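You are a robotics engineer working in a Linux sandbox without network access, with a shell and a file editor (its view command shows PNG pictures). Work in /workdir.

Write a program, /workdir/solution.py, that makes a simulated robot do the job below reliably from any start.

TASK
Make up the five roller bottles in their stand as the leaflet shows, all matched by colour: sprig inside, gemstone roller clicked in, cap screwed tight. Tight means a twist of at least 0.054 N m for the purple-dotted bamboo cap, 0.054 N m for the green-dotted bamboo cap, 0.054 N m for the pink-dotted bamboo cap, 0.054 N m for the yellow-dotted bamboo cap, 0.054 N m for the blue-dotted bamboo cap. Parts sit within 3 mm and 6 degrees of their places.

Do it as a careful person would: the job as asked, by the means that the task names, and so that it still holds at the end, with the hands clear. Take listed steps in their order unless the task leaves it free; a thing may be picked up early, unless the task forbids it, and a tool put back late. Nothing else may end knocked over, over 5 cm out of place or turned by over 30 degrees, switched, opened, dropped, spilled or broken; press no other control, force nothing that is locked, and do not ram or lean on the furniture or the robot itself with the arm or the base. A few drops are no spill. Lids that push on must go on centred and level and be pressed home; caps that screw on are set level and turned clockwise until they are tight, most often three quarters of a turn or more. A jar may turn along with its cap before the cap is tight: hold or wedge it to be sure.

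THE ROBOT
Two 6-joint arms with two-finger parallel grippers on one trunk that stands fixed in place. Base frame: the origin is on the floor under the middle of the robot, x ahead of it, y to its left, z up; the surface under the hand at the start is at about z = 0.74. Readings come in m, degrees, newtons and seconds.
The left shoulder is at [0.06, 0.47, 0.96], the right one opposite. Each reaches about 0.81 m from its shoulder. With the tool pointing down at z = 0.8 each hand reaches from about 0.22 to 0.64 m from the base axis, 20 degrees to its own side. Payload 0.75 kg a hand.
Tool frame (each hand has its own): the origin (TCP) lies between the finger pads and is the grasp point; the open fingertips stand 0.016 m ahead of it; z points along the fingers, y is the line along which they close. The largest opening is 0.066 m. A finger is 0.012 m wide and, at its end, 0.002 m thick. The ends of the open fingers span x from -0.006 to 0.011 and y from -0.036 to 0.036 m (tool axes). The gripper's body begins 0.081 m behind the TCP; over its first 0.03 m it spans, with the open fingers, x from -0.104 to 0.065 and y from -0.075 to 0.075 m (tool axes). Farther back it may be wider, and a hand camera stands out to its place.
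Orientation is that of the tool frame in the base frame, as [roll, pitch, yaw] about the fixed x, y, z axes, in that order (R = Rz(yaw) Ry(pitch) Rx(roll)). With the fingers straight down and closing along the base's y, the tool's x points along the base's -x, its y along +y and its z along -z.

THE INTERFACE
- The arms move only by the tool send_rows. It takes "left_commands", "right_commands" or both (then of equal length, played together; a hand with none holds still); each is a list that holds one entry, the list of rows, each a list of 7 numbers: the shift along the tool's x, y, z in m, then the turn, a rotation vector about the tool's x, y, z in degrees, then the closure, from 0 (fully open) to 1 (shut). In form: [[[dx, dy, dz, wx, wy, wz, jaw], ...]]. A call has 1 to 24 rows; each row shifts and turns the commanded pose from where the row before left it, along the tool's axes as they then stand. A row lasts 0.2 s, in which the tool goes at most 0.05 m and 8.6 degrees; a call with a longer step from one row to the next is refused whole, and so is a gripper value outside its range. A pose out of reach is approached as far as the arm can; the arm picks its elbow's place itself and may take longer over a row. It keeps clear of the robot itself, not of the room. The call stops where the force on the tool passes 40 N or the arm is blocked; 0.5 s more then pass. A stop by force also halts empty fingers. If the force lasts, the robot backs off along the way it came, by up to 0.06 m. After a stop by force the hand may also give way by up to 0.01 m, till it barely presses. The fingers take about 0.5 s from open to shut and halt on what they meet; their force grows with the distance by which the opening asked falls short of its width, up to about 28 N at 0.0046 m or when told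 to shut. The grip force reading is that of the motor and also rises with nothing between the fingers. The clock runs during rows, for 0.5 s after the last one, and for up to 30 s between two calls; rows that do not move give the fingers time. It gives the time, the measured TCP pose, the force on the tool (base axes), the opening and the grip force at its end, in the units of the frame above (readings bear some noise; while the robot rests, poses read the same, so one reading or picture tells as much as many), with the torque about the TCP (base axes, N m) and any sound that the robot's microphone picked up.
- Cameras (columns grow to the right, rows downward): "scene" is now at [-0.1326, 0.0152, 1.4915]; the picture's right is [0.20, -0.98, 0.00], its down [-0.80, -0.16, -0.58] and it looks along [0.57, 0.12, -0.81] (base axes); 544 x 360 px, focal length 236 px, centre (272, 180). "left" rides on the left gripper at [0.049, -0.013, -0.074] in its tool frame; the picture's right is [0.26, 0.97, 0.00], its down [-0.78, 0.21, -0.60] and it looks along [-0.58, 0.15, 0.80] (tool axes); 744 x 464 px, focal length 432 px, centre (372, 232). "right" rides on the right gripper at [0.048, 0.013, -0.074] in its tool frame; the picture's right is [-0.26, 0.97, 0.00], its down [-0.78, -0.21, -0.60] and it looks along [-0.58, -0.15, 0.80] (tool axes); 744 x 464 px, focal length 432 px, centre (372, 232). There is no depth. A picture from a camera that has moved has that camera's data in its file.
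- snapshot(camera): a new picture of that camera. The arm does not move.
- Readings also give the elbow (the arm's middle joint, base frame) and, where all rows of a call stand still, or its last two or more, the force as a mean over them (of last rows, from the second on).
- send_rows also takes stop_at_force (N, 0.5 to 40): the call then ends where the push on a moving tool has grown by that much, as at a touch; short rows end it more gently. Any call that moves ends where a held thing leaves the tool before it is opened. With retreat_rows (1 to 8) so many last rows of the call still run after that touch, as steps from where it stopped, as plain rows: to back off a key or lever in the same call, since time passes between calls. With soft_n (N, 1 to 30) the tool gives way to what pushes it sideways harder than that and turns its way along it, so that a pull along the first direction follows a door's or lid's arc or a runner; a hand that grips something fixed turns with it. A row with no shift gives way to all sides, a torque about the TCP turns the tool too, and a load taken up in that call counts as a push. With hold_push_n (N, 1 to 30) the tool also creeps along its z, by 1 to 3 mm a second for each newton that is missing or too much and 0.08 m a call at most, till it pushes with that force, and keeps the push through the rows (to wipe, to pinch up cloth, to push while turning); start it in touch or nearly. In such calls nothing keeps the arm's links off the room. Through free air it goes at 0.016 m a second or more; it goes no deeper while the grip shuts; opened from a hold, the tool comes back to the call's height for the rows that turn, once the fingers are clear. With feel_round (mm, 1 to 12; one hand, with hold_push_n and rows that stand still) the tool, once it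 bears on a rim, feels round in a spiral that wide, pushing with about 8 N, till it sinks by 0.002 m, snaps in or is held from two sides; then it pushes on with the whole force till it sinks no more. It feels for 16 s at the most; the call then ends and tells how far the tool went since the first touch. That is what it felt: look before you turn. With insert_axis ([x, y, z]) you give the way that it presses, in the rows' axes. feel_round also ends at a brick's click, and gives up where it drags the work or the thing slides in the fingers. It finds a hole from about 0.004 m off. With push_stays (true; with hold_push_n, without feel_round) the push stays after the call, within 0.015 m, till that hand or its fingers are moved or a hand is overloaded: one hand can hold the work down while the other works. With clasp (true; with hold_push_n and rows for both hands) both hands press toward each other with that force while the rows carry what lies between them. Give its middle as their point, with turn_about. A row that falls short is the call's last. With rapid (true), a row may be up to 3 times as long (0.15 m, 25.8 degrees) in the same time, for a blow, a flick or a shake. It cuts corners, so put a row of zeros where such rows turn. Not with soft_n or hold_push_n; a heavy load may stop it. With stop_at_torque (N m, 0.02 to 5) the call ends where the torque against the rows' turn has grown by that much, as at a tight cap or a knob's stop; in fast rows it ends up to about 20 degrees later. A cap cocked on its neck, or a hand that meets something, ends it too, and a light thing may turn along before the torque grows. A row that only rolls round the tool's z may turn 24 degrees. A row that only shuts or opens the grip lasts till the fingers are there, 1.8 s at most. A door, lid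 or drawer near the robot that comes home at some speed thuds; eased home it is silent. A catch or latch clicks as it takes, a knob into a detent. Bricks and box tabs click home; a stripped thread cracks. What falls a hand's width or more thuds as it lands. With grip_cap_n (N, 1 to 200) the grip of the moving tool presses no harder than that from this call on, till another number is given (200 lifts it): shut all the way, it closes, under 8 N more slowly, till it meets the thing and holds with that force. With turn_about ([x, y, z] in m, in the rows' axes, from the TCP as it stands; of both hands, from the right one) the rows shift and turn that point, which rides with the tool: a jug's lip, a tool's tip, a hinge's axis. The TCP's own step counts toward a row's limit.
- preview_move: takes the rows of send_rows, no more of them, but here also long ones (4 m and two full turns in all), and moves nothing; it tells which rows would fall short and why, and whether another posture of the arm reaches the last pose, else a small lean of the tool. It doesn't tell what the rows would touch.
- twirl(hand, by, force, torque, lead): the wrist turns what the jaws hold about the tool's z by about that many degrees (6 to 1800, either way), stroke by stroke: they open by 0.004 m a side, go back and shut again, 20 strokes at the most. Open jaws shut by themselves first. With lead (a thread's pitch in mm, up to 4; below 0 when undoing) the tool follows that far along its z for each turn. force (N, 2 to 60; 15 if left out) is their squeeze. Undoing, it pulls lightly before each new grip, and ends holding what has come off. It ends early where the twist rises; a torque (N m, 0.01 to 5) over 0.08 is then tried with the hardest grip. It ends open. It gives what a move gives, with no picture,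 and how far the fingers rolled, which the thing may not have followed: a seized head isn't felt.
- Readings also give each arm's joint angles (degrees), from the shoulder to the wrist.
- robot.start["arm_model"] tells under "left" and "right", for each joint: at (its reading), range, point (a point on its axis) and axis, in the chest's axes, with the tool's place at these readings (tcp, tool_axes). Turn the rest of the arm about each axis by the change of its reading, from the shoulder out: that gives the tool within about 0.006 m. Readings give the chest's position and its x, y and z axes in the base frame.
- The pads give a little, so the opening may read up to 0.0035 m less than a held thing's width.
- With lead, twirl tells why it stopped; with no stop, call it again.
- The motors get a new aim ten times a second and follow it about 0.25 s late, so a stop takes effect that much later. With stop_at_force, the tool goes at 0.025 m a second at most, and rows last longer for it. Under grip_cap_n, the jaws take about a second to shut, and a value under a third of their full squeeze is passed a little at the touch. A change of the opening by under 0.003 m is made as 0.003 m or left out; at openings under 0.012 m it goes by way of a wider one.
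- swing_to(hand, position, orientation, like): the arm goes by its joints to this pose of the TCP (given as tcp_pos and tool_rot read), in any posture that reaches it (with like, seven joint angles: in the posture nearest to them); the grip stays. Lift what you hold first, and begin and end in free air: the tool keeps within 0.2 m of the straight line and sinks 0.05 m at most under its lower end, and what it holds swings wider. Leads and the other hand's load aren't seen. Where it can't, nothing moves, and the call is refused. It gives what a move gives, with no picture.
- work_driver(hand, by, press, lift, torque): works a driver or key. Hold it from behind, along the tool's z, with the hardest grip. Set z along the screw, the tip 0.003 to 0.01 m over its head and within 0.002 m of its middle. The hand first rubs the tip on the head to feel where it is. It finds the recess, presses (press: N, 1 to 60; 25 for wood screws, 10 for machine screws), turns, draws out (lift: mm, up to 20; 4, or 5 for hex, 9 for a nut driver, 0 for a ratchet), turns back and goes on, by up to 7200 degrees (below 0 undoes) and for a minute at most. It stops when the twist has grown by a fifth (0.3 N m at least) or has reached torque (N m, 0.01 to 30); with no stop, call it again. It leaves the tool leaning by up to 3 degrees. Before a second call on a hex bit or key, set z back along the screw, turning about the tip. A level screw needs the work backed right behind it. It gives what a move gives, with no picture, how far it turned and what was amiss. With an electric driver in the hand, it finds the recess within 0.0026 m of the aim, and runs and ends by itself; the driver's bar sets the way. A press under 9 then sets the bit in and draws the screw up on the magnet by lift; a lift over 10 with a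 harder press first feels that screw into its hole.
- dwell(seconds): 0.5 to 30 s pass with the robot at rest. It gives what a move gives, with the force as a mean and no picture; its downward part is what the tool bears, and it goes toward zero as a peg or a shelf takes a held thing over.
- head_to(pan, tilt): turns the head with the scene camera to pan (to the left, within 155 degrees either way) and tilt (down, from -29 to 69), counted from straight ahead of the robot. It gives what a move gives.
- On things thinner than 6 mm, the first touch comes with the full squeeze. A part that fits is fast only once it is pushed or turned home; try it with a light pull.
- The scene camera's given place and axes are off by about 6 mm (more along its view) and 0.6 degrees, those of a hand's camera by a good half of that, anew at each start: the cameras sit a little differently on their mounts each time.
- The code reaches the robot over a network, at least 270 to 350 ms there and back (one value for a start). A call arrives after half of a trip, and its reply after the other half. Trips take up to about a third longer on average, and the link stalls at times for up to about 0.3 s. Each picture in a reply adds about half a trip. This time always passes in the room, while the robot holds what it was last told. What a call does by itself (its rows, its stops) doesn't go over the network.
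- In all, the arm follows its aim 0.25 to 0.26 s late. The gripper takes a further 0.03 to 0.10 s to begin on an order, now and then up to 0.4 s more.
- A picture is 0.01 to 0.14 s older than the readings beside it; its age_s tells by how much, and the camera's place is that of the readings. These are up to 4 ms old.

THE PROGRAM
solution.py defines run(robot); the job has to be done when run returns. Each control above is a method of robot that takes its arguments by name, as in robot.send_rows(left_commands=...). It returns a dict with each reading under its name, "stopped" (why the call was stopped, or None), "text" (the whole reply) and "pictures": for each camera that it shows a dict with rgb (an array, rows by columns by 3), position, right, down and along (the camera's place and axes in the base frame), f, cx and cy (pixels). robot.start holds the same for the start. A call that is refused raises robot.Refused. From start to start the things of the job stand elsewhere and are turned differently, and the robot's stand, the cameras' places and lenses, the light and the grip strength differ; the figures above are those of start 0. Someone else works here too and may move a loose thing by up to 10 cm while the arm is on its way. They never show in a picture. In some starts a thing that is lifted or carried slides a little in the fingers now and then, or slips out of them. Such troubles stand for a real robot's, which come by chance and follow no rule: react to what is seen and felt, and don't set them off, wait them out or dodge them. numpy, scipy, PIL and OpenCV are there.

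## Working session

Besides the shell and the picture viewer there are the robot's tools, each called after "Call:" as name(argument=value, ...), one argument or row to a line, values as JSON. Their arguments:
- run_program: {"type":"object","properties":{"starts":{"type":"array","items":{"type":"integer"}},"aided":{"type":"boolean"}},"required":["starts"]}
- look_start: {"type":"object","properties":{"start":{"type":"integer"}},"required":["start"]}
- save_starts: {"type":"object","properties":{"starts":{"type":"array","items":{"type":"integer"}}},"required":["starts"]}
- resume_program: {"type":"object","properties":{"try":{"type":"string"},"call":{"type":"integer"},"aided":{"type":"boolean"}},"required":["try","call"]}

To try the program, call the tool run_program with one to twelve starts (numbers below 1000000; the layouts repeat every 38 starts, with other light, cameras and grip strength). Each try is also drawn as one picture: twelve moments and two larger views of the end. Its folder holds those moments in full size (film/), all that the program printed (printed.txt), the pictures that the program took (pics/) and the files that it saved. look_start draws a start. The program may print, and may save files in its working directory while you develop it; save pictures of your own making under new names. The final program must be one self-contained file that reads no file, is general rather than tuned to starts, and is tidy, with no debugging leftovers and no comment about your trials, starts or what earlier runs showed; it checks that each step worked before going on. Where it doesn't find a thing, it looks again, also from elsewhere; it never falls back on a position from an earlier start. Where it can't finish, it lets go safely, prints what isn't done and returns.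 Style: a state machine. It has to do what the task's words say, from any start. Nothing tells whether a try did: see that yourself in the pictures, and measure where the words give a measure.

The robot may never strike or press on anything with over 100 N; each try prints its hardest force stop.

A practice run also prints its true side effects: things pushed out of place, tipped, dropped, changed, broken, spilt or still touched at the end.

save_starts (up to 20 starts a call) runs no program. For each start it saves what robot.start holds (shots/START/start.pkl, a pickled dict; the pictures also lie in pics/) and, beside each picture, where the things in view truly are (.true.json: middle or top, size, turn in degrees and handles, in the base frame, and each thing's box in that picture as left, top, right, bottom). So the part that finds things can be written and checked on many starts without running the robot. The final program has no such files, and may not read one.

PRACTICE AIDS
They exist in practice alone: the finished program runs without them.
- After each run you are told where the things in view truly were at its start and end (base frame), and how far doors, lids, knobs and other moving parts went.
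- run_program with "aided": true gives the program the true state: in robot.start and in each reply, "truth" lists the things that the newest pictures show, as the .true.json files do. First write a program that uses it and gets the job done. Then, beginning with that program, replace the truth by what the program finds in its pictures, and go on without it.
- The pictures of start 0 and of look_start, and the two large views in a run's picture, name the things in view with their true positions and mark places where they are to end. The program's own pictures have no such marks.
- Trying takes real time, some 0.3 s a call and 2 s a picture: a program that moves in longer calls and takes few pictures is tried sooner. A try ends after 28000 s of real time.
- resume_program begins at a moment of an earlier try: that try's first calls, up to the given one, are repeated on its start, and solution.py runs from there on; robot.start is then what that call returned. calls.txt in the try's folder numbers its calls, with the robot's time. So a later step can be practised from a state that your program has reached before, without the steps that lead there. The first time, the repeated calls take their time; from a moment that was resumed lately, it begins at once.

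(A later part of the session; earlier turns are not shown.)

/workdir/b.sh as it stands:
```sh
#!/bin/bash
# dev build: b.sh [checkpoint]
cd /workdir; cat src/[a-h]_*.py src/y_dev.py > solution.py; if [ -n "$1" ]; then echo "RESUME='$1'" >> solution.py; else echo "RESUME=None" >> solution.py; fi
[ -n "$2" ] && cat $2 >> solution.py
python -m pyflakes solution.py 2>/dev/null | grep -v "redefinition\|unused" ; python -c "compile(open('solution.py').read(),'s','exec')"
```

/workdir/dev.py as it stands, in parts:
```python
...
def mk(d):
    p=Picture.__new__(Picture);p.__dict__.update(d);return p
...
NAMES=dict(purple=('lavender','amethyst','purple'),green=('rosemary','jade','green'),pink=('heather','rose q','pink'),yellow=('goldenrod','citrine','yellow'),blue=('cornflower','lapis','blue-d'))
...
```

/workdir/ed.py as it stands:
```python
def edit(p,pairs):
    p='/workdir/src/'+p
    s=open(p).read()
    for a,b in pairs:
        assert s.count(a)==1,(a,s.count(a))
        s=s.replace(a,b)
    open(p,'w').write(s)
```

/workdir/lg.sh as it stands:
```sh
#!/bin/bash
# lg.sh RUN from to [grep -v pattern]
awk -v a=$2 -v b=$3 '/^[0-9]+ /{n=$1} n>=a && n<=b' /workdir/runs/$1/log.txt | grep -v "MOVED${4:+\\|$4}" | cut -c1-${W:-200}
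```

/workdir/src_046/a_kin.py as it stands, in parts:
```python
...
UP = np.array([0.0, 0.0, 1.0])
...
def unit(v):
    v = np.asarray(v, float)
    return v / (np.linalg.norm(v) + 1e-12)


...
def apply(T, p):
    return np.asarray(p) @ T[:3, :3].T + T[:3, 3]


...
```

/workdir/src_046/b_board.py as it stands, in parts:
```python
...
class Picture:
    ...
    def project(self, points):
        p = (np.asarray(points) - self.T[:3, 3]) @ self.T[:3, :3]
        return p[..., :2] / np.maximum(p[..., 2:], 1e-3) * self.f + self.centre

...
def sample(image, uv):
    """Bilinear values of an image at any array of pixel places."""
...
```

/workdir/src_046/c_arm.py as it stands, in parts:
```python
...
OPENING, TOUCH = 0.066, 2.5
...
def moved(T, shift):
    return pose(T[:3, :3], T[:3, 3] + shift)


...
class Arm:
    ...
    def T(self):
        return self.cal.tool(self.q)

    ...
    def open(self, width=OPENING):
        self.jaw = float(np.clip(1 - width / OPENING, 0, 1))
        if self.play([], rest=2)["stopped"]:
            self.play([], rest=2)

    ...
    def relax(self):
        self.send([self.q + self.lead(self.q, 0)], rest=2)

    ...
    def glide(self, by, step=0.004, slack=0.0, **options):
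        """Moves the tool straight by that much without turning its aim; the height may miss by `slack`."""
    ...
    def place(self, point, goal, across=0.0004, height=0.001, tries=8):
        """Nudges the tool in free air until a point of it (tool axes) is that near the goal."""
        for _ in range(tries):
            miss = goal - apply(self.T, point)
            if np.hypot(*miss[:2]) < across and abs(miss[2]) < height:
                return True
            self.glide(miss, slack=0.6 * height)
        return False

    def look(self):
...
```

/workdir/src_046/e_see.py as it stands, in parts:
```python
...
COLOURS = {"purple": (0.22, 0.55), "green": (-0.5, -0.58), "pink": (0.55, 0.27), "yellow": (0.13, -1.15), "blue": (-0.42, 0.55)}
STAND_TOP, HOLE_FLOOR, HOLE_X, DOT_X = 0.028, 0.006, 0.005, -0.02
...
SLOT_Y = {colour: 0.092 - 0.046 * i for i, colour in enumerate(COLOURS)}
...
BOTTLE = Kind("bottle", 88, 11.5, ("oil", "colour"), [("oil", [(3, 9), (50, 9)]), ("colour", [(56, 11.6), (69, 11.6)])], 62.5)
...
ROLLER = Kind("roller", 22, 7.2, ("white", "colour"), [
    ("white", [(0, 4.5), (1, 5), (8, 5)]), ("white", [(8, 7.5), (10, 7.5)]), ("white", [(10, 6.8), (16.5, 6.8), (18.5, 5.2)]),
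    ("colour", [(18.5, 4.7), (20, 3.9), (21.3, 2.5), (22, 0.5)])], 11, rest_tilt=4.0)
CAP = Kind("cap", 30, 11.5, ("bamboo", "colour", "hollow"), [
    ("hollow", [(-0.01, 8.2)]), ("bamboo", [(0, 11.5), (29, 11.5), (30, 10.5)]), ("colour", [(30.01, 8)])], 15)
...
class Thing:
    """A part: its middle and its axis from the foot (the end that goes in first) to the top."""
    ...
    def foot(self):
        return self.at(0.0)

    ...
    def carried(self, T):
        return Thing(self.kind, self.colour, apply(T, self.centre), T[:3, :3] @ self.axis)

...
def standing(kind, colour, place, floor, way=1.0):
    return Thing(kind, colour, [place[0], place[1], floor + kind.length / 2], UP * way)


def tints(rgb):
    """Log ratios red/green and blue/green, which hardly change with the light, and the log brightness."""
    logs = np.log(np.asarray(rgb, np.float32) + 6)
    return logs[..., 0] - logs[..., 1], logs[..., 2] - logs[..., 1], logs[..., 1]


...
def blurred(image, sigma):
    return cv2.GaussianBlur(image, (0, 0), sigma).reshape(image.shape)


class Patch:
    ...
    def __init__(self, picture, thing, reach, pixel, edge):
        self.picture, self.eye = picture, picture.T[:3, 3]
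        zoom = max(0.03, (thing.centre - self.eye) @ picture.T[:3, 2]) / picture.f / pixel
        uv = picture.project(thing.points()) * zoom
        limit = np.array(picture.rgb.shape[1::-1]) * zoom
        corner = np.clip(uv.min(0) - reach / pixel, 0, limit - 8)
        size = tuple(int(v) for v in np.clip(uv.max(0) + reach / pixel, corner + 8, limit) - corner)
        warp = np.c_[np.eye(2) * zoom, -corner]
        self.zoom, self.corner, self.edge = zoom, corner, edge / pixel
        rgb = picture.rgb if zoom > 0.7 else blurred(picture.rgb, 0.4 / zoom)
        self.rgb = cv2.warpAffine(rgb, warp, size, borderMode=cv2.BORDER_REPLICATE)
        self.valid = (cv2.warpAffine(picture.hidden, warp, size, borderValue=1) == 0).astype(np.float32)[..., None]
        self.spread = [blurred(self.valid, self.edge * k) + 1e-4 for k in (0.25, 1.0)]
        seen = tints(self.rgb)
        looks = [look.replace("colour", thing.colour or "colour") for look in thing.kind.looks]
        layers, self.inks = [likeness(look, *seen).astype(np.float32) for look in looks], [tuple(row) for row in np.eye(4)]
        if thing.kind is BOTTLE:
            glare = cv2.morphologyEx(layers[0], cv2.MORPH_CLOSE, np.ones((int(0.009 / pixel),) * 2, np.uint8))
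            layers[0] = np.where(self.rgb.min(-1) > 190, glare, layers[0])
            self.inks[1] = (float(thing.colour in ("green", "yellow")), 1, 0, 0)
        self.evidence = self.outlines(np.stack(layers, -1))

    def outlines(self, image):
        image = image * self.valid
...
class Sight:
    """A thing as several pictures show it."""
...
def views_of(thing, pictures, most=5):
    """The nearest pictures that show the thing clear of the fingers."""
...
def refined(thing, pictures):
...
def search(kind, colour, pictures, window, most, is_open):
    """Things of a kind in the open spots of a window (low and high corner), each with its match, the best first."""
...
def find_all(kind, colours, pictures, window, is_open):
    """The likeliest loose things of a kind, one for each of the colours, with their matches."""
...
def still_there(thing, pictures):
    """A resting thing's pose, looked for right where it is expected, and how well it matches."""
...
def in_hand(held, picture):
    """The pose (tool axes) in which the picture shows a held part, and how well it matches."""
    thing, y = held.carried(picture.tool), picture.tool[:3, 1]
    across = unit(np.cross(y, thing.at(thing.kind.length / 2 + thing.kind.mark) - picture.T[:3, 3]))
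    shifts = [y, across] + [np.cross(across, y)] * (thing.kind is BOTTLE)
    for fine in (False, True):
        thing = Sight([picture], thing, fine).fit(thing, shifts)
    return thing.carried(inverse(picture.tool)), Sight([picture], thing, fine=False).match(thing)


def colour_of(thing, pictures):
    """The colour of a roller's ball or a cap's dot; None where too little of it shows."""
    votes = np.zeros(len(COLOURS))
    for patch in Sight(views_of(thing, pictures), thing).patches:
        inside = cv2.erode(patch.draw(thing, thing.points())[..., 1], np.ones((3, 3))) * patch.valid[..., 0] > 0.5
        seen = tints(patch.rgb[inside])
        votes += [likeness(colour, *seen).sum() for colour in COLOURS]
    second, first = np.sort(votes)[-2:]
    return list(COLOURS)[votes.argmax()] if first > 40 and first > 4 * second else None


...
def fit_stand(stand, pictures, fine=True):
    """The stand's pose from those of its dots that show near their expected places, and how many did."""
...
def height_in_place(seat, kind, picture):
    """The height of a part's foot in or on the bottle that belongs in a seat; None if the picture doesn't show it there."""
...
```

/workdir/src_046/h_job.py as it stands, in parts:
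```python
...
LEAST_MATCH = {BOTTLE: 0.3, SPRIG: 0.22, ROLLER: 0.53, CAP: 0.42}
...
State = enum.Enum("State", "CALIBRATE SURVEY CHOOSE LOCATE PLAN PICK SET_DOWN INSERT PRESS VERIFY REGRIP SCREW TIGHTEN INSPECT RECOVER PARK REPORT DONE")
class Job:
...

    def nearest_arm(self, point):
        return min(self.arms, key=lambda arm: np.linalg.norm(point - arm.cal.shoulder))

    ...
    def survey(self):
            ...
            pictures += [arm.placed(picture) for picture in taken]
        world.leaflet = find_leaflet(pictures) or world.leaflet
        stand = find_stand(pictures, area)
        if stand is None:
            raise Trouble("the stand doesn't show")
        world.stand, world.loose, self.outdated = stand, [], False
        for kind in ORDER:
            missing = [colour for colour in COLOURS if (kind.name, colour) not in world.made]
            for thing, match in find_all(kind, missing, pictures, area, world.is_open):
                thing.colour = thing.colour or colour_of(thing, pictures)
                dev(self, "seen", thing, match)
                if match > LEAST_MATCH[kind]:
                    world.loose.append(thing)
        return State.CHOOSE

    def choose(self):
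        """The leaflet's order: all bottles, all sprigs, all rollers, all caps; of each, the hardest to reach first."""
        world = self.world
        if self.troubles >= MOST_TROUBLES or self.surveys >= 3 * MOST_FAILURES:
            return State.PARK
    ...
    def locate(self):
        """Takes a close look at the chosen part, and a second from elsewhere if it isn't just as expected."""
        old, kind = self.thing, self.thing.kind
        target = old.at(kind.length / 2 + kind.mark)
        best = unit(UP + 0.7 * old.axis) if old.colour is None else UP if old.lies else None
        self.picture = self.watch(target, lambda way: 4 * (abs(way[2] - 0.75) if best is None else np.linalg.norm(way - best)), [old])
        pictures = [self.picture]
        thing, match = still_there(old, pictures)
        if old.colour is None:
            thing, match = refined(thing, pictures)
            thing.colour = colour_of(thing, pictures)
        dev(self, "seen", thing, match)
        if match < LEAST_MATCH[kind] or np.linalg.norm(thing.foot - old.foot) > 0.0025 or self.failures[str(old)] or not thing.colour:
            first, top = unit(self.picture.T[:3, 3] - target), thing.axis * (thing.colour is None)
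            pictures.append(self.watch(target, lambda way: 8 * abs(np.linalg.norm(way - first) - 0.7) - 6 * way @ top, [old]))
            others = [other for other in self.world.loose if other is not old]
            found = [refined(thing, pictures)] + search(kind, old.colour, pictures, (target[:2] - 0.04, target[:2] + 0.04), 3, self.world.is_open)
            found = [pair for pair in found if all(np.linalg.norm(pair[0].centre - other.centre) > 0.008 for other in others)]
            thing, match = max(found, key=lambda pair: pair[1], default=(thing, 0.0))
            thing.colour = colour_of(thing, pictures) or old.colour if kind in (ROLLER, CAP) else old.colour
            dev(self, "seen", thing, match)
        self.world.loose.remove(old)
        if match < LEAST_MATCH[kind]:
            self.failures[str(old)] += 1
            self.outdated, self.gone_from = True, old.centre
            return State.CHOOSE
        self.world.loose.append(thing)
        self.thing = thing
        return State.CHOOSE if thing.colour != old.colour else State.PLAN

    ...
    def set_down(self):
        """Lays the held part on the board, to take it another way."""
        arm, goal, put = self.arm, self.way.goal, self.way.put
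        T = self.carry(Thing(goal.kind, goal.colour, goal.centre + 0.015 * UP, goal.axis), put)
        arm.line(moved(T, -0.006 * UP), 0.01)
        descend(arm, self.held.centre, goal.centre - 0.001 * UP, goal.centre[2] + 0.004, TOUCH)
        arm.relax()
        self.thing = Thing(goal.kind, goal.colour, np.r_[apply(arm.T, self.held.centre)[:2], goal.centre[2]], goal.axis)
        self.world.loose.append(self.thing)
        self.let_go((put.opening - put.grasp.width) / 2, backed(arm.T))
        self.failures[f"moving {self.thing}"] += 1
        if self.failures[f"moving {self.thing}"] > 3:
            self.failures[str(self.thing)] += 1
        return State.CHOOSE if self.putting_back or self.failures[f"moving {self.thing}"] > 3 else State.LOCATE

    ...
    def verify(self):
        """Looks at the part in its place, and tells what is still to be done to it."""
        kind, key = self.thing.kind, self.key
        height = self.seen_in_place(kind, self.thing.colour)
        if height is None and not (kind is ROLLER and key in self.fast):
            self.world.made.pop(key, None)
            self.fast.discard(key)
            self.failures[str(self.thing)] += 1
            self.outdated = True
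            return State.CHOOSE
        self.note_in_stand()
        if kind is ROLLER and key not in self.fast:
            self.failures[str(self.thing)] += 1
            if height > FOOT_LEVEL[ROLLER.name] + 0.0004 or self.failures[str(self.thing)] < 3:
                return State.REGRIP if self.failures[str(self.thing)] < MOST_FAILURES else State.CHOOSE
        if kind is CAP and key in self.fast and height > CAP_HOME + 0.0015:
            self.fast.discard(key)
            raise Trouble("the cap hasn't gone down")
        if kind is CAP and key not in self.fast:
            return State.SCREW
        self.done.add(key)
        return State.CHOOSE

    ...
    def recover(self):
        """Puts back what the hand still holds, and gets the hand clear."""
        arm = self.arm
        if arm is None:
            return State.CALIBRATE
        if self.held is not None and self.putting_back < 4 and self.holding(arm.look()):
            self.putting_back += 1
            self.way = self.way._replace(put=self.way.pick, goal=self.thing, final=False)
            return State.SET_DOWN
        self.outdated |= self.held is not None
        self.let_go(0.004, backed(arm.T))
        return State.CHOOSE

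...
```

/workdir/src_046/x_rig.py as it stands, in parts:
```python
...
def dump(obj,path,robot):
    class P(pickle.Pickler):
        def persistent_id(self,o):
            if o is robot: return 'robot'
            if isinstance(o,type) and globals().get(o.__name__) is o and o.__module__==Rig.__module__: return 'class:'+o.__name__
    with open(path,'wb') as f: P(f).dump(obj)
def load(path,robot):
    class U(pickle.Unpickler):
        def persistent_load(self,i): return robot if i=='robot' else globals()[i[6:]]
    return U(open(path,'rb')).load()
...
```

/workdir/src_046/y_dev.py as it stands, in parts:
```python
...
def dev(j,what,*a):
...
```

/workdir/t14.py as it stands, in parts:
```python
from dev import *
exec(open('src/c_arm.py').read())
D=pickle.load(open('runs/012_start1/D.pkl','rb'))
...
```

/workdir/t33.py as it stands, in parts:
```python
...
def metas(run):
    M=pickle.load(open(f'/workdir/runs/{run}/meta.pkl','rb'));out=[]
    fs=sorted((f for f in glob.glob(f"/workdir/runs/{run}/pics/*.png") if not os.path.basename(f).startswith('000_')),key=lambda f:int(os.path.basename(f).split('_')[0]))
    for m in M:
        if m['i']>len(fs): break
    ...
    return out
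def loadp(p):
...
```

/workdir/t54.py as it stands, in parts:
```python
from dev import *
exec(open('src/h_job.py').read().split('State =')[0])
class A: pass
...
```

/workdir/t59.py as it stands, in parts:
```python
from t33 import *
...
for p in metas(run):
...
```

```bash
cd /workdir && python t59.py 047_start10 660 760 78,-359,-2 25
```

```text
(no output)
```

View /workdir/v/a.png

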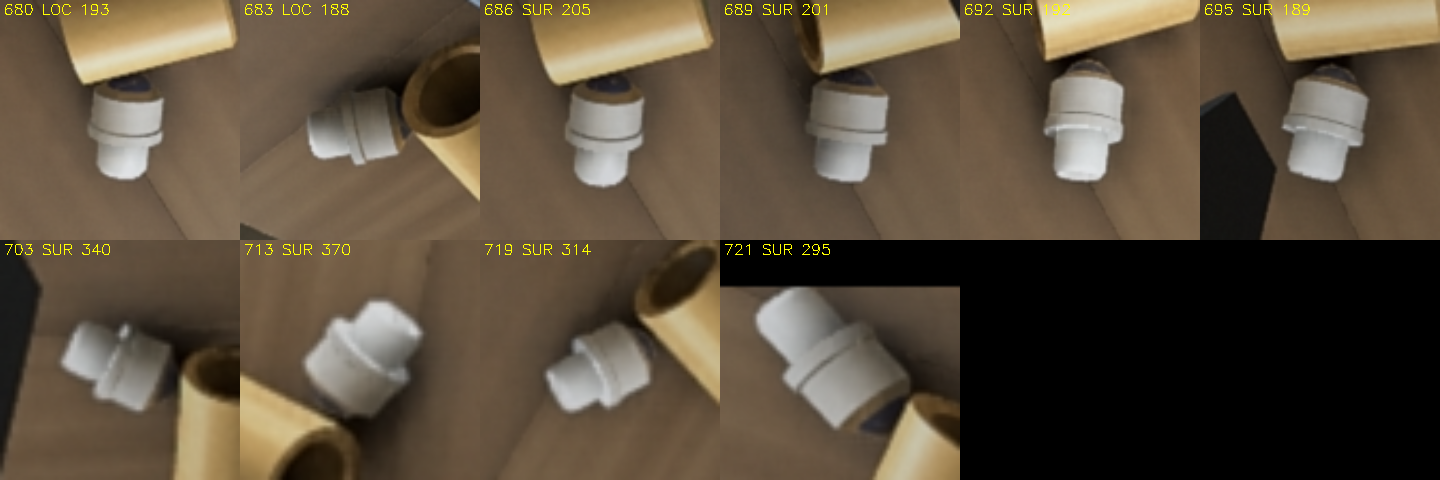

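```bash
cd /workdir && grep -h "seen .* cap .*\[ 0.  0. 10.\]" runs/047_start*/log.txt runs/046_start*/log.txt | grep -v old | python -c "
import sys,re,collections,numpy as np
R=collections.defaultdict(list)
for l in sys.stdin:
    m=re.search(r'seen (\w+) cap \[(\S+) (\S+) (\S+)\].*m (\S+) +err \[(\S+) (\S+) (\S+)\] tilt (\d+)',l)
    if m and float(m[4])>90 and float(m[5])>0.3: R[m[1],float(m[4])-float(m[8])<99].append((float(m[4])-15,float(m[5])))
for k in sorted(R):
    a=np.array(R[k]);print(k,len(a),np.percentile(a[:,0],[0,5,50,95,100]).round(1),np.percentile(a[:,1],[0,50]))
"; W=170 ./lg.sh 047_start28 2230 2460 'stand \|bottle \[\|tipped\|  stroke' | head -70
```

```text
('blue', False) 9 [86.4 86.4 86.7 86.9 86.9] [0.61 0.68]
('blue', True) 33 [81.5 81.8 82.1 82.3 82.4] [0.55 0.73]
('green', False) 25 [85.1 85.2 86.4 86.7 86.8] [0.5  0.62]
('green', True) 55 [81.4 81.6 81.9 82.  82.1] [0.44 0.61]
('pink', False) 23 [86.2 86.3 86.7 87.1 87.1] [0.58 0.7 ]
('pink', True) 53 [81.9 81.9 82.1 82.3 82.4] [0.47 0.7 ]
('purple', False) 24 [85.7 86.  86.6 86.9 87.1] [0.46  0.675]
('purple', True) 57 [81.8 81.9 82.  82.3 82.4] [0.32 0.69]
('yellow', False) 13 [85.1 85.2 85.5 86.5 86.5] [0.32 0.42]
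('yellow', True) 60 [80.6 80.7 81.5 85.9 85.9] [0.31  0.425]
2334 TIGHTEN yellow cap t=4340
2346  STOP stopped in row 3 (right hand): the torque grew by the amount asked; the commanded pose is 
2389  STOP stopped in row 3 (right hand): the torque grew by the amount asked; the commanded pose is 
2396 VERIFY yellow cap t=4519
2401   seen yellow cap [42.9 -45.2 96.1] [ 0.  0. 10.] m 0.44  err [1.9 -0.2 -0.9] tilt 0
2401   height yellow cap 81.1
2406   seen yellow cap [43.2 -46.1 96.7] [ 0.  0. 10.] m 0.65  err [2.2 -1.1 -0.3] tilt 0
2406   height yellow cap 81.7
2406 INSPECT yellow cap t=4534
2412   seen purple cap [45.3 92.0 97.0] [ 0.  0. 10.] m 0.69  err [1.3 -0.0 -1.0] tilt 0
2412   height purple cap 82.0
2415   seen green cap [44.1 46.1 96.9] [ 0.  0. 10.] m 0.63  err [1.1 0.1 -0.1] tilt 0
2415   height green cap 81.9
2418   seen pink cap [42.5 -0.2 97.2] [ 0.  0. 10.] m 0.72  err [1.5 -0.2 0.2] tilt 0
2418   height pink cap 82.2
2421   seen yellow cap [42.9 -45.0 100.9] [ 0.  0. 10.] m 0.32  err [1.9 -0.0 3.9] tilt 0
2421   height yellow cap 85.9
2421  TROUBLE the cap isn't as it was left | w 66.1 [-48.8 -46.3 102.1] [ 59.8  50.6  53.2 -24.9  65.8  51.6]
2421 RECOVER yellow cap t=4554
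2424 VERIFY yellow cap t=4557
2427   seen yellow cap [43.1 -44.9 100.8] [ 0.  0. 10.] m 0.34  err [2.1 0.1 3.8] tilt 0
2427   height yellow cap 85.8
2427  TROUBLE the cap hasn't gone down | w 66.1 [-46.0 -45.7 103.7] [ 59.7  50.8  52.5 -25.2  66.3  52.1]
2427 RECOVER yellow cap t=4560
2430 VERIFY yellow cap t=4563
2433   seen yellow cap [43.4 -45.1 100.9] [ 0.  0. 10.] m 0.34  err [2.4 -0.1 3.9] tilt 0
2433   height yellow cap 85.9
2433 SCREW yellow cap t=4566
```

```bash
cd /workdir && cat > t64.py <<'E'
from t42 import *
import dev as DV
CACHE='v/capviews.pkl'
if not os.path.exists(CACHE):
    V=[]
    for d in sorted(glob.glob('runs/04[67]_start*')):
        run=os.path.basename(d)
        for p in metas(run):
            if p.state in('VERIFY','INSPECT') and p.thing[0]=='cap':
                t=[t for k,t in p.truth.items() if k.startswith(NAMES[p.thing[1]]) and 'cap' in k]
                if t and t[0]['centre'][2]>0.84: V.append((run,p.__dict__,t[0]['centre'][2]-0.749-0.015,np.array(t[0]['centre'])-p.origin))
    pickle.dump(V,open(CACHE,'wb'))
V=pickle.load(open(CACHE,'rb'))
def one(v):
    cv2.setNumThreads(1)
    run,d,z,c=v;p=loadp(mk(d));col=p.thing[1];out=[]
    def hook(j,w,*a):
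        if w=='seen': out.append(a)
    DV.dev=hook
    st,n=fit_stand(p.stand,[p],fine=False)
    h=height_in_place(standing(BOTTLE,col,apply(st,[HOLE_X,SLOT_Y[col],0]),HOLE_FLOOR),CAP,p)
    return run,p.n,col,z,(out[1][0].foot[2],out[1][1]) if len(out)>1 else None
if __name__=='__main__':
    import multiprocessing as mp
    R=mp.Pool(2).map(one,V)
    for col in COLOURS:
        for low in True,False:
            a=np.array([r[4] for r in R if r[2]==col and (r[3]<0.084)==low and r[4]]);print(col,low,len(a),np.percentile(a[:,0]*1000,[0,5,50,95,100]).round(1),np.percentile(a[:,1],[0,5,50]))
    print([(r[0],r[1]) for r in R if r[4] and abs(r[4][0]-r[3])>0.002][:10],sum(r[4] is None for r in R))
E
python t64.py; python t59.py 047_start28 2396 2440 43,-45,90 40
```

```text
purple True 58 [81.8 81.9 82.  82.3 82.4] [0.32 0.49 0.69]
purple False 24 [85.7 86.  86.5 86.9 87. ] [0.46 0.51 0.67]
green True 55 [81.4 81.6 81.9 82.  82.1] [0.44 0.51 0.61]
green False 25 [85.2 85.3 86.4 86.7 86.8] [0.51 0.53 0.62]
pink True 53 [81.9 81.9 82.1 82.3 82.4] [0.48 0.59 0.7 ]
pink False 23 [86.2 86.3 86.7 87.1 87.1] [0.58 0.59 0.7 ]
yellow True 70 [80.5 80.6 81.5 85.9 85.9] [0.18 0.28 0.45]
yellow False 14 [85.1 85.2 85.8 86.8 87.2] [0.31 0.32 0.5 ]
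blue True 34 [81.5 81.8 82.1 82.3 82.4] [0.59 0.65 0.73]
blue False 9 [86.4 86.5 86.7 86.8 86.8] [0.65 0.65 0.71]
[('047_start21', 1755), ('047_start21', 1761), ('047_start21', 1767), ('047_start21', 1988), ('047_start28', 2041), ('047_start28', 2059), ('047_start28', 2077), ('047_start28', 2095), ('047_start28', 2101), ('047_start28', 2421)] 0
```

View /workdir/v/a.png

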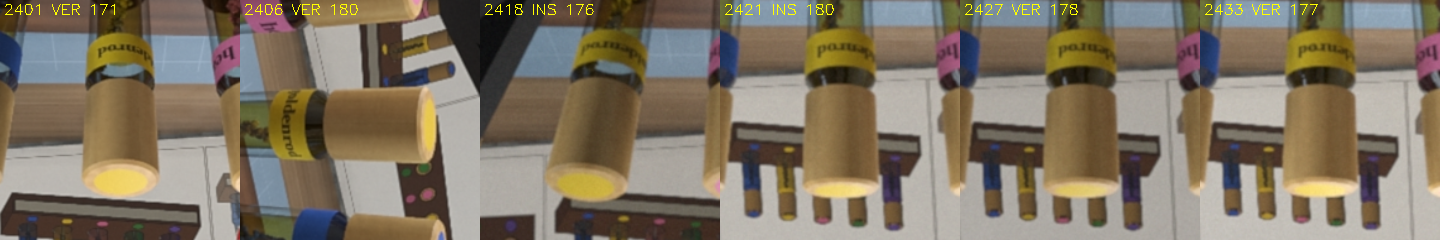

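```bash
cd /workdir && cat > t65.py <<'E'
from t64 import *
import multiprocessing as mp
L0=DV.likeness
def variant(sub,least,wid):
    def L(look,red,blue,light):
        if look=='bamboo':
            return 0.7*np.clip((-blue-0.15-0.8*abs(red-0.15))/0.25,0,1.2)+0.7*(light+red)-sub*L('yellow',red,blue,light)
        if look=='yellow' and MODE[0]:
            r,b=COLOURS[look];size=np.hypot(r,b);along,across=(red*r+blue*b)/size**2,abs(red*b-blue*r)/size
            along=along*(1+wid*np.clip((light-4.9)/0.4,0,1))
            return np.clip((along-least)/(0.35),0,1)*np.clip(2.2-across/0.12,0,1)*np.clip((light-2.9)/0.4,0,1)
        return L0(look,red,blue,light)
    return L
MODE=[1]
VY=[v for v in V if v[1]['thing'][1]=='yellow']
for a in (0,.45,0),(0.9,.45,0),(0.9,.6,0),(0.9,.7,0),(0.9,.7,0.5),(0.9,.75,1),(0,.7,0.5):
    DV.likeness=variant(*a)
    R=mp.Pool(2).map(one,VY)
    s=''
    for low in True,False:
        x=np.array([r[4] for r in R if (r[3]<0.084)==low and r[4]]);s+=' %d %s %s'%(len(x),np.percentile(x[:,0]*1000,[0,5,50,95,100]).round(1),np.percentile(x[:,1],[0,5,50]))
    print(a,s)
# tints
for v in VY[::9]:
    p=loadp(mk(v[1]));c=v[3];to=unit((p.T[:3,3]-c)*[1,1,0])
    print(v[0],[np.round(tints(sample(blurred(p.rgb,1),p.project(x[None]))[0]),2) for x in (c+to*0.0115,c+0.015*UP,c+0.015*UP+to*0.0095,c-0.029*UP+to*0.0115+0.006*np.cross(to,UP))])
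E
python t65.py
```

```text
(0, 0.45, 0)  70 [80.3 80.6 81.4 85.8 85.9] [0.1  0.19 0.37] 14 [85.1 85.2 85.5 86.2 86.3] [0.22 0.26 0.37]
(0.9, 0.45, 0)  70 [80.5 80.6 81.5 85.9 85.9] [0.18 0.28 0.45] 14 [85.1 85.2 85.8 86.8 87.2] [0.31 0.32 0.5 ]
(0.9, 0.6, 0)  70 [80.5 80.5 81.4 85.7 90.9] [0.1  0.14 0.37] 14 [85.2 85.2 85.5 86.  86.3] [0.18 0.21 0.35]
(0.9, 0.7, 0)  70 [80.3 80.4 81.5 89.9 91.1] [0.1  0.13 0.32] 14 [84.5 84.7 85.3 85.7 85.7] [0.18 0.2  0.28]
(0.9, 0.7, 0.5)  70 [80.4 80.6 81.5 85.7 85.8] [0.16 0.25 0.44] 14 [85.1 85.2 85.5 86.7 87.3] [0.27 0.27 0.47]
(0.9, 0.75, 1)  70 [80.6 80.7 81.6 82.1 82.4] [0.19 0.32 0.54] 14 [85.2 85.3 85.8 86.7 86.8] [0.34 0.35 0.53]
(0, 0.7, 0.5)  70 [80.4 80.6 81.4 85.7 85.8] [0.12 0.18 0.4 ] 14 [85.1 85.1 85.5 86.6 87.2] [0.21 0.23 0.38]
046_start10 [array([ 0.18, -0.44,  4.79], dtype=float32), array([ 0.05, -0.42,  5.24], dtype=float32), array([ 0.11, -0.24,  5.14], dtype=float32), array([ 0.19, -1.52,  4.56], dtype=float32)]
046_start1021 [array([ 0.17, -0.42,  4.97], dtype=float32), array([ 0.14, -0.64,  5.39], dtype=float32), array([ 0.17, -0.25,  5.34], dtype=float32), array([ 0.15, -1.5 ,  5.11], dtype=float32)]
046_start13 [array([ 0.17, -0.41,  4.88], dtype=float32), array([ 0.04, -0.4 ,  5.51], dtype=float32), array([ 0.12, -0.26,  5.36], dtype=float32), array([ 0.19, -1.34,  4.8 ], dtype=float32)]
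046_start4 [array([ 0.16, -0.42,  4.94], dtype=float32), array([ 0.03, -0.56,  5.54], dtype=float32), array([ 0.13, -0.29,  5.42], dtype=float32), array([ 0.14, -1.4 ,  4.87], dtype=float32)]
047_start10 [array([ 0.18, -0.45,  4.75], dtype=float32), array([ 0.07, -0.54,  5.24], dtype=float32), array([ 0.14, -0.31,  5.09], dtype=float32), array([ 0.2 , -1.47,  4.56], dtype=float32)]
047_start14 [array([ 0.17, -0.41,  4.91], dtype=float32), array([ 0.08, -0.68,  5.41], dtype=float32), array([ 0.11, -0.28,  5.38], dtype=float32), array([ 0.19, -1.22,  4.65], dtype=float32)]
047_start21 [array([ 0.17, -0.42,  4.93], dtype=float32), array([ 0.08, -0.55,  5.42], dtype=float32), array([ 0.15, -0.34,  5.22], dtype=float32), array([ 0.18, -1.41,  4.62], dtype=float32)]
047_start26 [array([ 0.21, -0.5 ,  4.65], dtype=float32), array([ 0.04, -0.45,  5.33], dtype=float32), array([ 0.18, -0.35,  5.  ], dtype=float32), array([ 0.16, -1.58,  4.88], dtype=float32)]
047_start28 [array([ 0.22, -0.44,  4.58], dtype=float32), array([ 0.11, -0.58,  5.3 ], dtype=float32), array([ 0.17, -0.34,  5.07], dtype=float32), array([ 0.23, -1.56,  4.5 ], dtype=float32)]
047_start28 [array([ 0.22, -0.45,  4.63], dtype=float32), array([ 0.13, -0.67,  5.35], dtype=float32), array([ 0.19, -0.36,  5.06], dtype=float32), array([ 0.24, -1.47,  4.56], dtype=float32)]
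```

```bash
cd /workdir && python - <<'E'
from ed import edit
edit('e_see.py',[
('''            self.inks[1] = (float(thing.colour in ("green", "yellow")), 1, 0, 0)
''','''            self.inks[1] = (float(thing.colour in ("green", "yellow")), 1, 0, 0)
        if thing.kind is CAP and thing.colour == "yellow":  # in strong light this dot looks like the bamboo round it
            layers[:2], self.inks[1] = (layers[0] + 0.9 * layers[1], 0 * layers[1]), self.inks[0]
'''),
('''    votes = np.zeros(len(COLOURS))
''','''    votes, thing = np.zeros(len(COLOURS)), Thing(thing.kind, None, thing.centre, thing.axis)
'''),
])
E
python t64.py | grep -v "purple\|green\|pink\|blue"
cat > t66.py <<'E'
from t42 import *
def one(run):
    cv2.setNumThreads(1);out=[]
    for p in metas(run):
        if p.state in('LOCATE','PICK') and p.thing[0]=='cap' and p.thing[1]=='yellow':
            loadp(p);th=Thing(CAP,'yellow',p.thing[2],p.thing[3]);t=[t for k,t in p.truth.items() if k.startswith('yellow-d')]
            if t and views_of(th,[p]):
                c=np.array(t[0]['centre'])-p.origin
                if np.linalg.norm(c-th.centre)>0.004: continue
                a,m=still_there(th,[p]);b,m2=refined(th,[p]);out.append((m,np.linalg.norm(a.centre-c)*1000,b.axis@th.axis,colour_of(th,[p]) in(None,'yellow'),colour_of(th,[p])=='yellow'))
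    return out
if __name__=='__main__':
    import multiprocessing as mp
    R=np.array(sum(mp.Pool(2).map(one,[os.path.basename(d) for d in glob.glob('runs/04[67]_start*')]),[]),float)
    print(len(R),np.percentile(R[:,0],[0,5,50]),np.percentile(R[:,1],[50,95,100]),'flips',(R[:,2]<0).sum(),R[:,3].mean(),R[:,4].mean())
E
python t66.py; cp src/e_see.py /tmp/new.py; cp src_046/e_see.py src/e_see.py; python t66.py; cp /tmp/new.py src/e_see.py
```

```text
yellow True 70 [80.9 81.  81.6 82.  82.1] [0.36 0.45 0.6 ]
yellow False 14 [85.5 85.6 86.1 86.7 86.9] [0.47 0.48 0.6 ]
[] 0
40 [0.49 0.59 0.77] [0.92 2.02 2.47] flips 7 1.0 0.525
40 [0.59 0.64 0.79] [0.84 1.56 1.84] flips 4 1.0 0.525
```

```bash
cd /workdir && grep -H "TROUBLE\|ASTRAY" runs/047_start*/log.txt | grep -v "cap isn't as\|hasn't gone" | cut -c10-150; n=$(grep "TROUBLE it doesn't go in" runs/047_start17/log.txt | cut -d' ' -f1); W=220 ./lg.sh 047_start17 $((n-85)) $((n+2)); n=$(grep "TROUBLE it doesn't go down" runs/047_start26/log.txt | cut -d' ' -f1); W=260 ./lg.sh 047_start26 $((n-35)) $((n+12))
```

```text
start10/log.txt:2405  TROUBLE the fingers didn't get round the part | w 30.8 [43.8 -49.4 109.7] [ 35.7  54.3  49.3  37.3  58.9 -74.8]
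start1037/log.txt:593  TROUBLE the fingers didn't get round the part | w 16.9 [-150.5 -73.5 13.4] [ 65.2  41.   91.1 -30.5  48.2 103.8]
start1037/log.txt:594  TROUBLE stopped in row 1 (left hand): the force on the tool passed its limit at 48 N (the readings are from after the 
start1037/log.txt:891  TROUBLE stopped in row 1 (left hand): the force on the tool passed its limit at 43 N (the readings are from after the 
start1037/log.txt:915  TROUBLE the fingers didn't get round the part | w 24.6 [-147.5 -71.6 15.5] [65.  58.4 52.9 -7.7 61.9 54.9]
start14/log.txt:81  TROUBLE stopped in row 4 (left hand): the held thing left the tool; the commanded pose is now the measured one | w 0.0 [9
start14/log.txt:1129  TROUBLE it isn't where it was | w 33.0 [113.3 -265.5 62.3] [   8.8   50.    71.9   59.1   58.2 -102.1]
start14/log.txt:1335  ASTRAY [ 36.3  14.8 114.4  -8.7  -0.7 -44.1] leg [ 36.6  14.6 114.6  -1.4 -15.  -51.5] [ 36.6  14.6 114.6  -1.4  15.  -
start17/log.txt:1018  TROUBLE it doesn't go in | w 21.8 [45.5 -98.5 149.0] [ 48.1  40.3  70.5  20.3  28.8 150.7]
start20/log.txt:634  ASTRAY [ 44.    8.3 122.5  47.6  -0.3   4.1] leg [ 43.7   8.3 122.4  39.9 -15.   12.1] [ 43.7   8.3 122.4  39.9  15.   1
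start23/log.txt:654  TROUBLE the fingers didn't get hold of it | w 11.4 [-73.2 245.0 62.2] [  20.4   31.9   97.9   18.7   67.6 -143.5]
start23/log.txt:1195  ASTRAY [53.8 25.2 99.3 15.7 -0.1  1.2] leg [ 53.5  25.2  99.    7.7 -15.    9.3] [53.5 25.2 99.   7.7 15.   9.3] [-61.1
start23/log.txt:1549  ASTRAY [52.4 29.4 95.5 13.5 -0.6 74.5] leg [ 52.4  29.7  95.1  17.3 -15.   71.2] [52.4 29.7 95.1 17.3 15.  71.2] [-38.8
start24/log.txt:974  TROUBLE it isn't where it was | w 24.0 [-55.8 -59.2 58.2] [ 57.8  37.9  97.  -79.4  20.8 101.5]
start26/log.txt:208  TROUBLE it doesn't go down | w 22.0 [43.5 1.4 89.5] [44.9 46.5 64.6 -3.3 40.5  1.2]
start28/log.txt:930  TROUBLE it isn't where it was | w 23.2 [-133.1 6.1 51.7] [ 56.5  33.1 119.   -4.6 -26.3   1. ]
942 LOCATE a cap t=1399
945   seen yellow cap [-111.3 -105.6 11.5] [-1.1  9.9  0. ] m 0.65  err [-0.3 -0.6 -0.5] tilt 90
945 LOCATE blue cap t=1402
948   seen blue cap [-16.1 -164.7 11.5] [-6.3  7.8  0. ] m -0.00  err [-1.1 -17.7 0.5] tilt 90
951   seen blue cap [-15.2 -146.3 11.5] [ 3.5 -9.4  0. ] m 0.77  err [-0.2 0.7 0.5] tilt 90 (old)
951 PLAN blue cap t=1409
  plan ('0.7', 'r43/1+0 q3=75 q5=52', 'open 33.0', 'r43/1+63 q3=73 q5=23', '[47.9 -90.9 102.0]', True)
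951 PICK blue cap t=1409
955   seen blue cap [-14.8 -146.2 11.5] [ 3.3 -9.4  0. ] m 0.62  err [0.2 0.8 0.5] tilt 90
955   seen blue cap [-14.9 -146.4 11.5] [ 3.5 -9.4  0. ] m 0.69  err [0.1 0.6 0.5] tilt 90
961   grip w 21.8 f 33.0 miss [0.5 -0.3 -0.7] 
962 INSERT blue cap t=1424
967   held m 0.61 moved [-0.1 0.1 0.0] prior  err [-1.0 0.4 -0.2] tilt 179 (old) w 21.8 f 33.3
  entry tilt 0 q3 70 seat err [-0.1 0.1]
976   lowered [0.0 0.0] z 108.4 0.5/12.2/0 1.0/6.4/1 0.7/3.4/1 0.2/2.2/0 0.6/0.3/2 1.2/0.4/2 1.4/0.5/2 2.3/0.4/4 3.9/0.4/9
985   lowered [1.2 0.9] z 108.6 0.6/7.3/-2 1.0/2.2/-1 1.2/5.5/1 0.4/2.7/1 0.2/1.0/1 0.6/0.5/1 1.1/0.5/3 2.3/0.6/9
999   lowered [-1.2 -0.9] z 108.3 1.1/11.7/-1 1.3/4.7/0 1.9/4.2/1 0.6/4.5/-0 0.8/2.2/1 1.8/1.9/0 1.0/2.2/-1 0.4/3.1/-1 1.2/2.6/1 0.6/2.1/-1 0.3/0.4/2 1.0/0.6/2 1.7/0.3/7
1008   lowered [-0.9 1.2] z 108.4 0.7/12.4/-1 1.7/3.2/-0 1.0/3.1/-0 0.4/2.1/1 0.5/0.4/1 0.5/0.5/2 0.7/0.5/3 1.2/0.4/10
1017   lowered [0.9 -1.2] z 108.4 1.5/11.5/-0 2.0/5.8/1 0.9/2.3/1 0.4/1.7/0 0.6/1.5/0 0.5/0.3/2 1.0/0.4/3 1.5/0.4/8
1018  TROUBLE it doesn't go in | w 21.8 [45.5 -98.5 149.0] [ 48.1  40.3  70.5  20.3  28.8 150.7]
1018 RECOVER blue cap t=1521
1019 SET_DOWN blue cap t=1522
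178   stand [38.7 1.1] 0.1 3 ('[39.0 1.0 14.0]', 0.0)
178   seen yellow bottle [45.3 -45.6 50.0] [ 0.  0. 10.] m 0.56  err [1.3 0.4 -0.0] tilt 0
178   note sprig 0.18
178   height yellow bottle 6.0
183   stand [38.6 0.9] 0.1 3 ('[39.0 1.0 14.0]', 0.0)
183   seen yellow bottle [44.6 -46.3 50.0] [ 0.  0. 10.] m 0.62  err [0.6 -0.3 -0.0] tilt 0
183   note sprig 0.22
183   height yellow bottle 6.0
183 LOCATE pink bottle t=326
186   seen pink bottle [126.4 148.0 44.0] [ 0.  0. 10.] m 0.69  err [0.4 0.0 -0.0] tilt 0
186 PLAN pink bottle t=329
  plan ('0.0', 'l25/0-28 q3=69 q5=39', 'open 33.0', 'l25/0-43 q3=60 q5=44', '[43.6 0.9 50.0]', True)
186 PICK pink bottle t=329
189   seen pink bottle [126.5 148.1 44.0] [ 0.  0. 10.] m 0.74  err [0.5 0.1 -0.0] tilt 0
189   seen pink bottle [126.5 148.2 44.0] [ 0.  0. 10.] m 0.72  err [0.5 0.2 -0.0] tilt 0
193   grip w 22.0 f 28.0 miss [0.9 -0.2 0.8] 
194 INSERT pink bottle t=338
197   held m 0.21 moved [1.8 -5.2 -1.7] prior  err [2.6 -1.2 13.9] tilt 7 w 22.0 f 28.0
  entry tilt 9 q3 30 seat err [-0.4 -0.1]
204   lowered [0.0 0.0] z 22.1 4.0/12.9/0 1.0/10.5/1 1.8/1.3/-1 2.1/-2.3/-1 1.0/-1.9/-0 1.0/-2.4/0 1.0/-5.9/-0
208   lowered [0.0 0.0] z 19.6 2.3/-8.6/2 3.1/-8.6/4 2.9/-8.5/5 1.7/-8.4/8
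208  TROUBLE it doesn't go down | w 22.0 [43.5 1.4 89.5] [44.9 46.5 64.6 -3.3 40.5  1.2]
208 RECOVER pink bottle t=365
209 SET_DOWN pink bottle t=367
213   held m 0.10 moved [10.0 -0.3 -4.3] prior  err [0.6 -0.1 13.8] tilt 2 w 22.0 f 28.1
218 LOCATE green bottle t=381
```

```bash
cd /workdir && python - <<'E'
from ed import edit
edit('e_see.py',[
('''    shifts = [y, across] + [np.cross(across, y)] * (thing.kind is BOTTLE)
    for fine''','''    shifts = [y, across]
    if thing.kind is BOTTLE:  # it is heavy enough to slide down between the pads
        shifts.append(np.cross(across, y))
        slid = [thing.carried(moved(np.eye(4), -thing.axis * by)) for by in np.arange(0, 0.025, 0.003)]
        thing = max(slid, key=Sight([picture], thing, fine=False, reach=0.035).score)
    for fine'''),
])
edit('c_arm.py',[
('''        """Nudges the tool in free air until a point of it (tool axes) is that near the goal."""
''','''        """Nudges the tool until a point of it (tool axes) is that near the goal, or until it meets something."""
'''),
('''            if np.hypot(*miss[:2]) < across and abs(miss[2]) < height:
                return True
            self.glide(miss, slack=0.6 * height)
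        return False
''','''            if (np.hypot(*miss[:2]) < across and abs(miss[2]) < height) or self.force[2] > 4 * TOUCH:
                break
            self.glide(miss, slack=0.6 * height)
'''),
])
edit('h_job.py',[
('''            for thing, match in find_all(kind, missing, pictures, area, world.is_open):
''','''            for rank, (thing, match) in enumerate(find_all(kind, missing, pictures, area, world.is_open)):
'''),
('''                if match > LEAST_MATCH[kind]:
                    world.loose''','''                if match > (self.least_match(kind) if rank < len(missing) else LEAST_MATCH[kind]):
                    world.loose'''),
('''    def nearest_arm(self''','''    def least_match(self, kind):
        """The match from which a sighting counts; less where parts of that kind have been looked for in vain."""
        return LEAST_MATCH[kind] * max(0.75, 1 - 0.08 * self.failures[f"finding a {kind.name}"])

    def not_found(self, thing):
        self.failures.update([str(thing), f"finding a {thing.kind.name}"])
        self.outdated = True
        return State.CHOOSE

    def nearest_arm(self'''),
('''            thing.colour = colour_of(thing, pictures) or old.colour if kind in (ROLLER, CAP) else old.colour
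            dev(self, "seen", thing, match)
        self.world.loose.remove(old)
        if match < LEAST_MATCH[kind]:
            self.failures[str(old)] += 1
            self.outdated, self.gone_from = True, old.centre
            return State.CHOOSE
''','''            dev(self, "seen", thing, match)
        unmoved = np.linalg.norm(thing.foot - old.foot) < 0.004
        if kind in (ROLLER, CAP) and len(pictures) > 1:
            thing.colour = colour_of(thing, pictures) or (old.colour if unmoved else None)
        self.world.loose.remove(old)
        if match < self.least_match(kind) * (0.8 if unmoved else 1.0):
            self.gone_from = old.centre
            return self.not_found(old)
'''),
('''            self.fast.discard(key)
            self.failures[str(self.thing)] += 1
            self.outdated = True
            return State.CHOOSE
''','''            self.fast.discard(key)
            return self.not_found(self.thing)
'''),
('''        if self.held is not None and self.putting_back''','''        arm.relax()
        if self.held is not None and self.putting_back'''),
])
E
cat > t67.py <<'E'
from t42 import *
def one(run):
    cv2.setNumThreads(1);out=[]
    for p in metas(run):
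        if p.state in('INSERT','SET_DOWN') and p.thing[0]=='bottle' and p.held:
            h=Thing(BOTTLE,p.thing[1],*p.held);t=[t for k,t in p.truth.items() if k.startswith(NAMES[h.colour]) and 'bottle' in k]
            if t:
                loadp(p);s,m=in_hand(h,p);w=h.carried(p.tool);c=np.array(t[0]['centre'])-p.origin
                out.append((run[:13],p.n,round(m,2),round((s.centre-h.centre)@h.axis*1000,1),round((c-w.centre)@w.axis*1000,1),round(w.axis[2],1)))
    return out
if __name__=='__main__':
    import multiprocessing as mp
    R=sum(mp.Pool(2).map(one,[os.path.basename(d) for d in glob.glob('runs/04[67]_start*')]),[])
    print(len(R),np.percentile([r[2] for r in R],[0,5,50]));[print(*r) for r in R if abs(r[3])>4 or abs(r[4])>4]
E
python t67.py
```

```text
155 [0.41 0.51 0.61]
046_start18 205 0.76 -15.0 -15.4 1.0
046_start18 225 0.78 -15.7 -16.3 1.0
047_start26 197 0.71 -13.4 -14.2 1.0
047_start26 213 0.72 -13.2 -13.8 1.0
047_start10 261 0.52 -4.5 -1.4 1.0
046_start10 270 0.61 -4.3 -0.7 1.0
046_start1019 249 0.64 -5.0 -0.6 1.0
```

```bash
cd /workdir && rm -rf src_047 && cp -r src src_047 && ./b.sh; grep -il "crack" runs/04[67]_*/log.txt; grep -h "TEXT" runs/047_*/log.txt | sed 's/^[0-9]* *TEXT//' | sed 's/[0-9.]\+/N/g' | sort | uniq -c | sort -rn | head -8 | cut -c1-200
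```

```text
     59  heard: snap
      1  heard: thud
```

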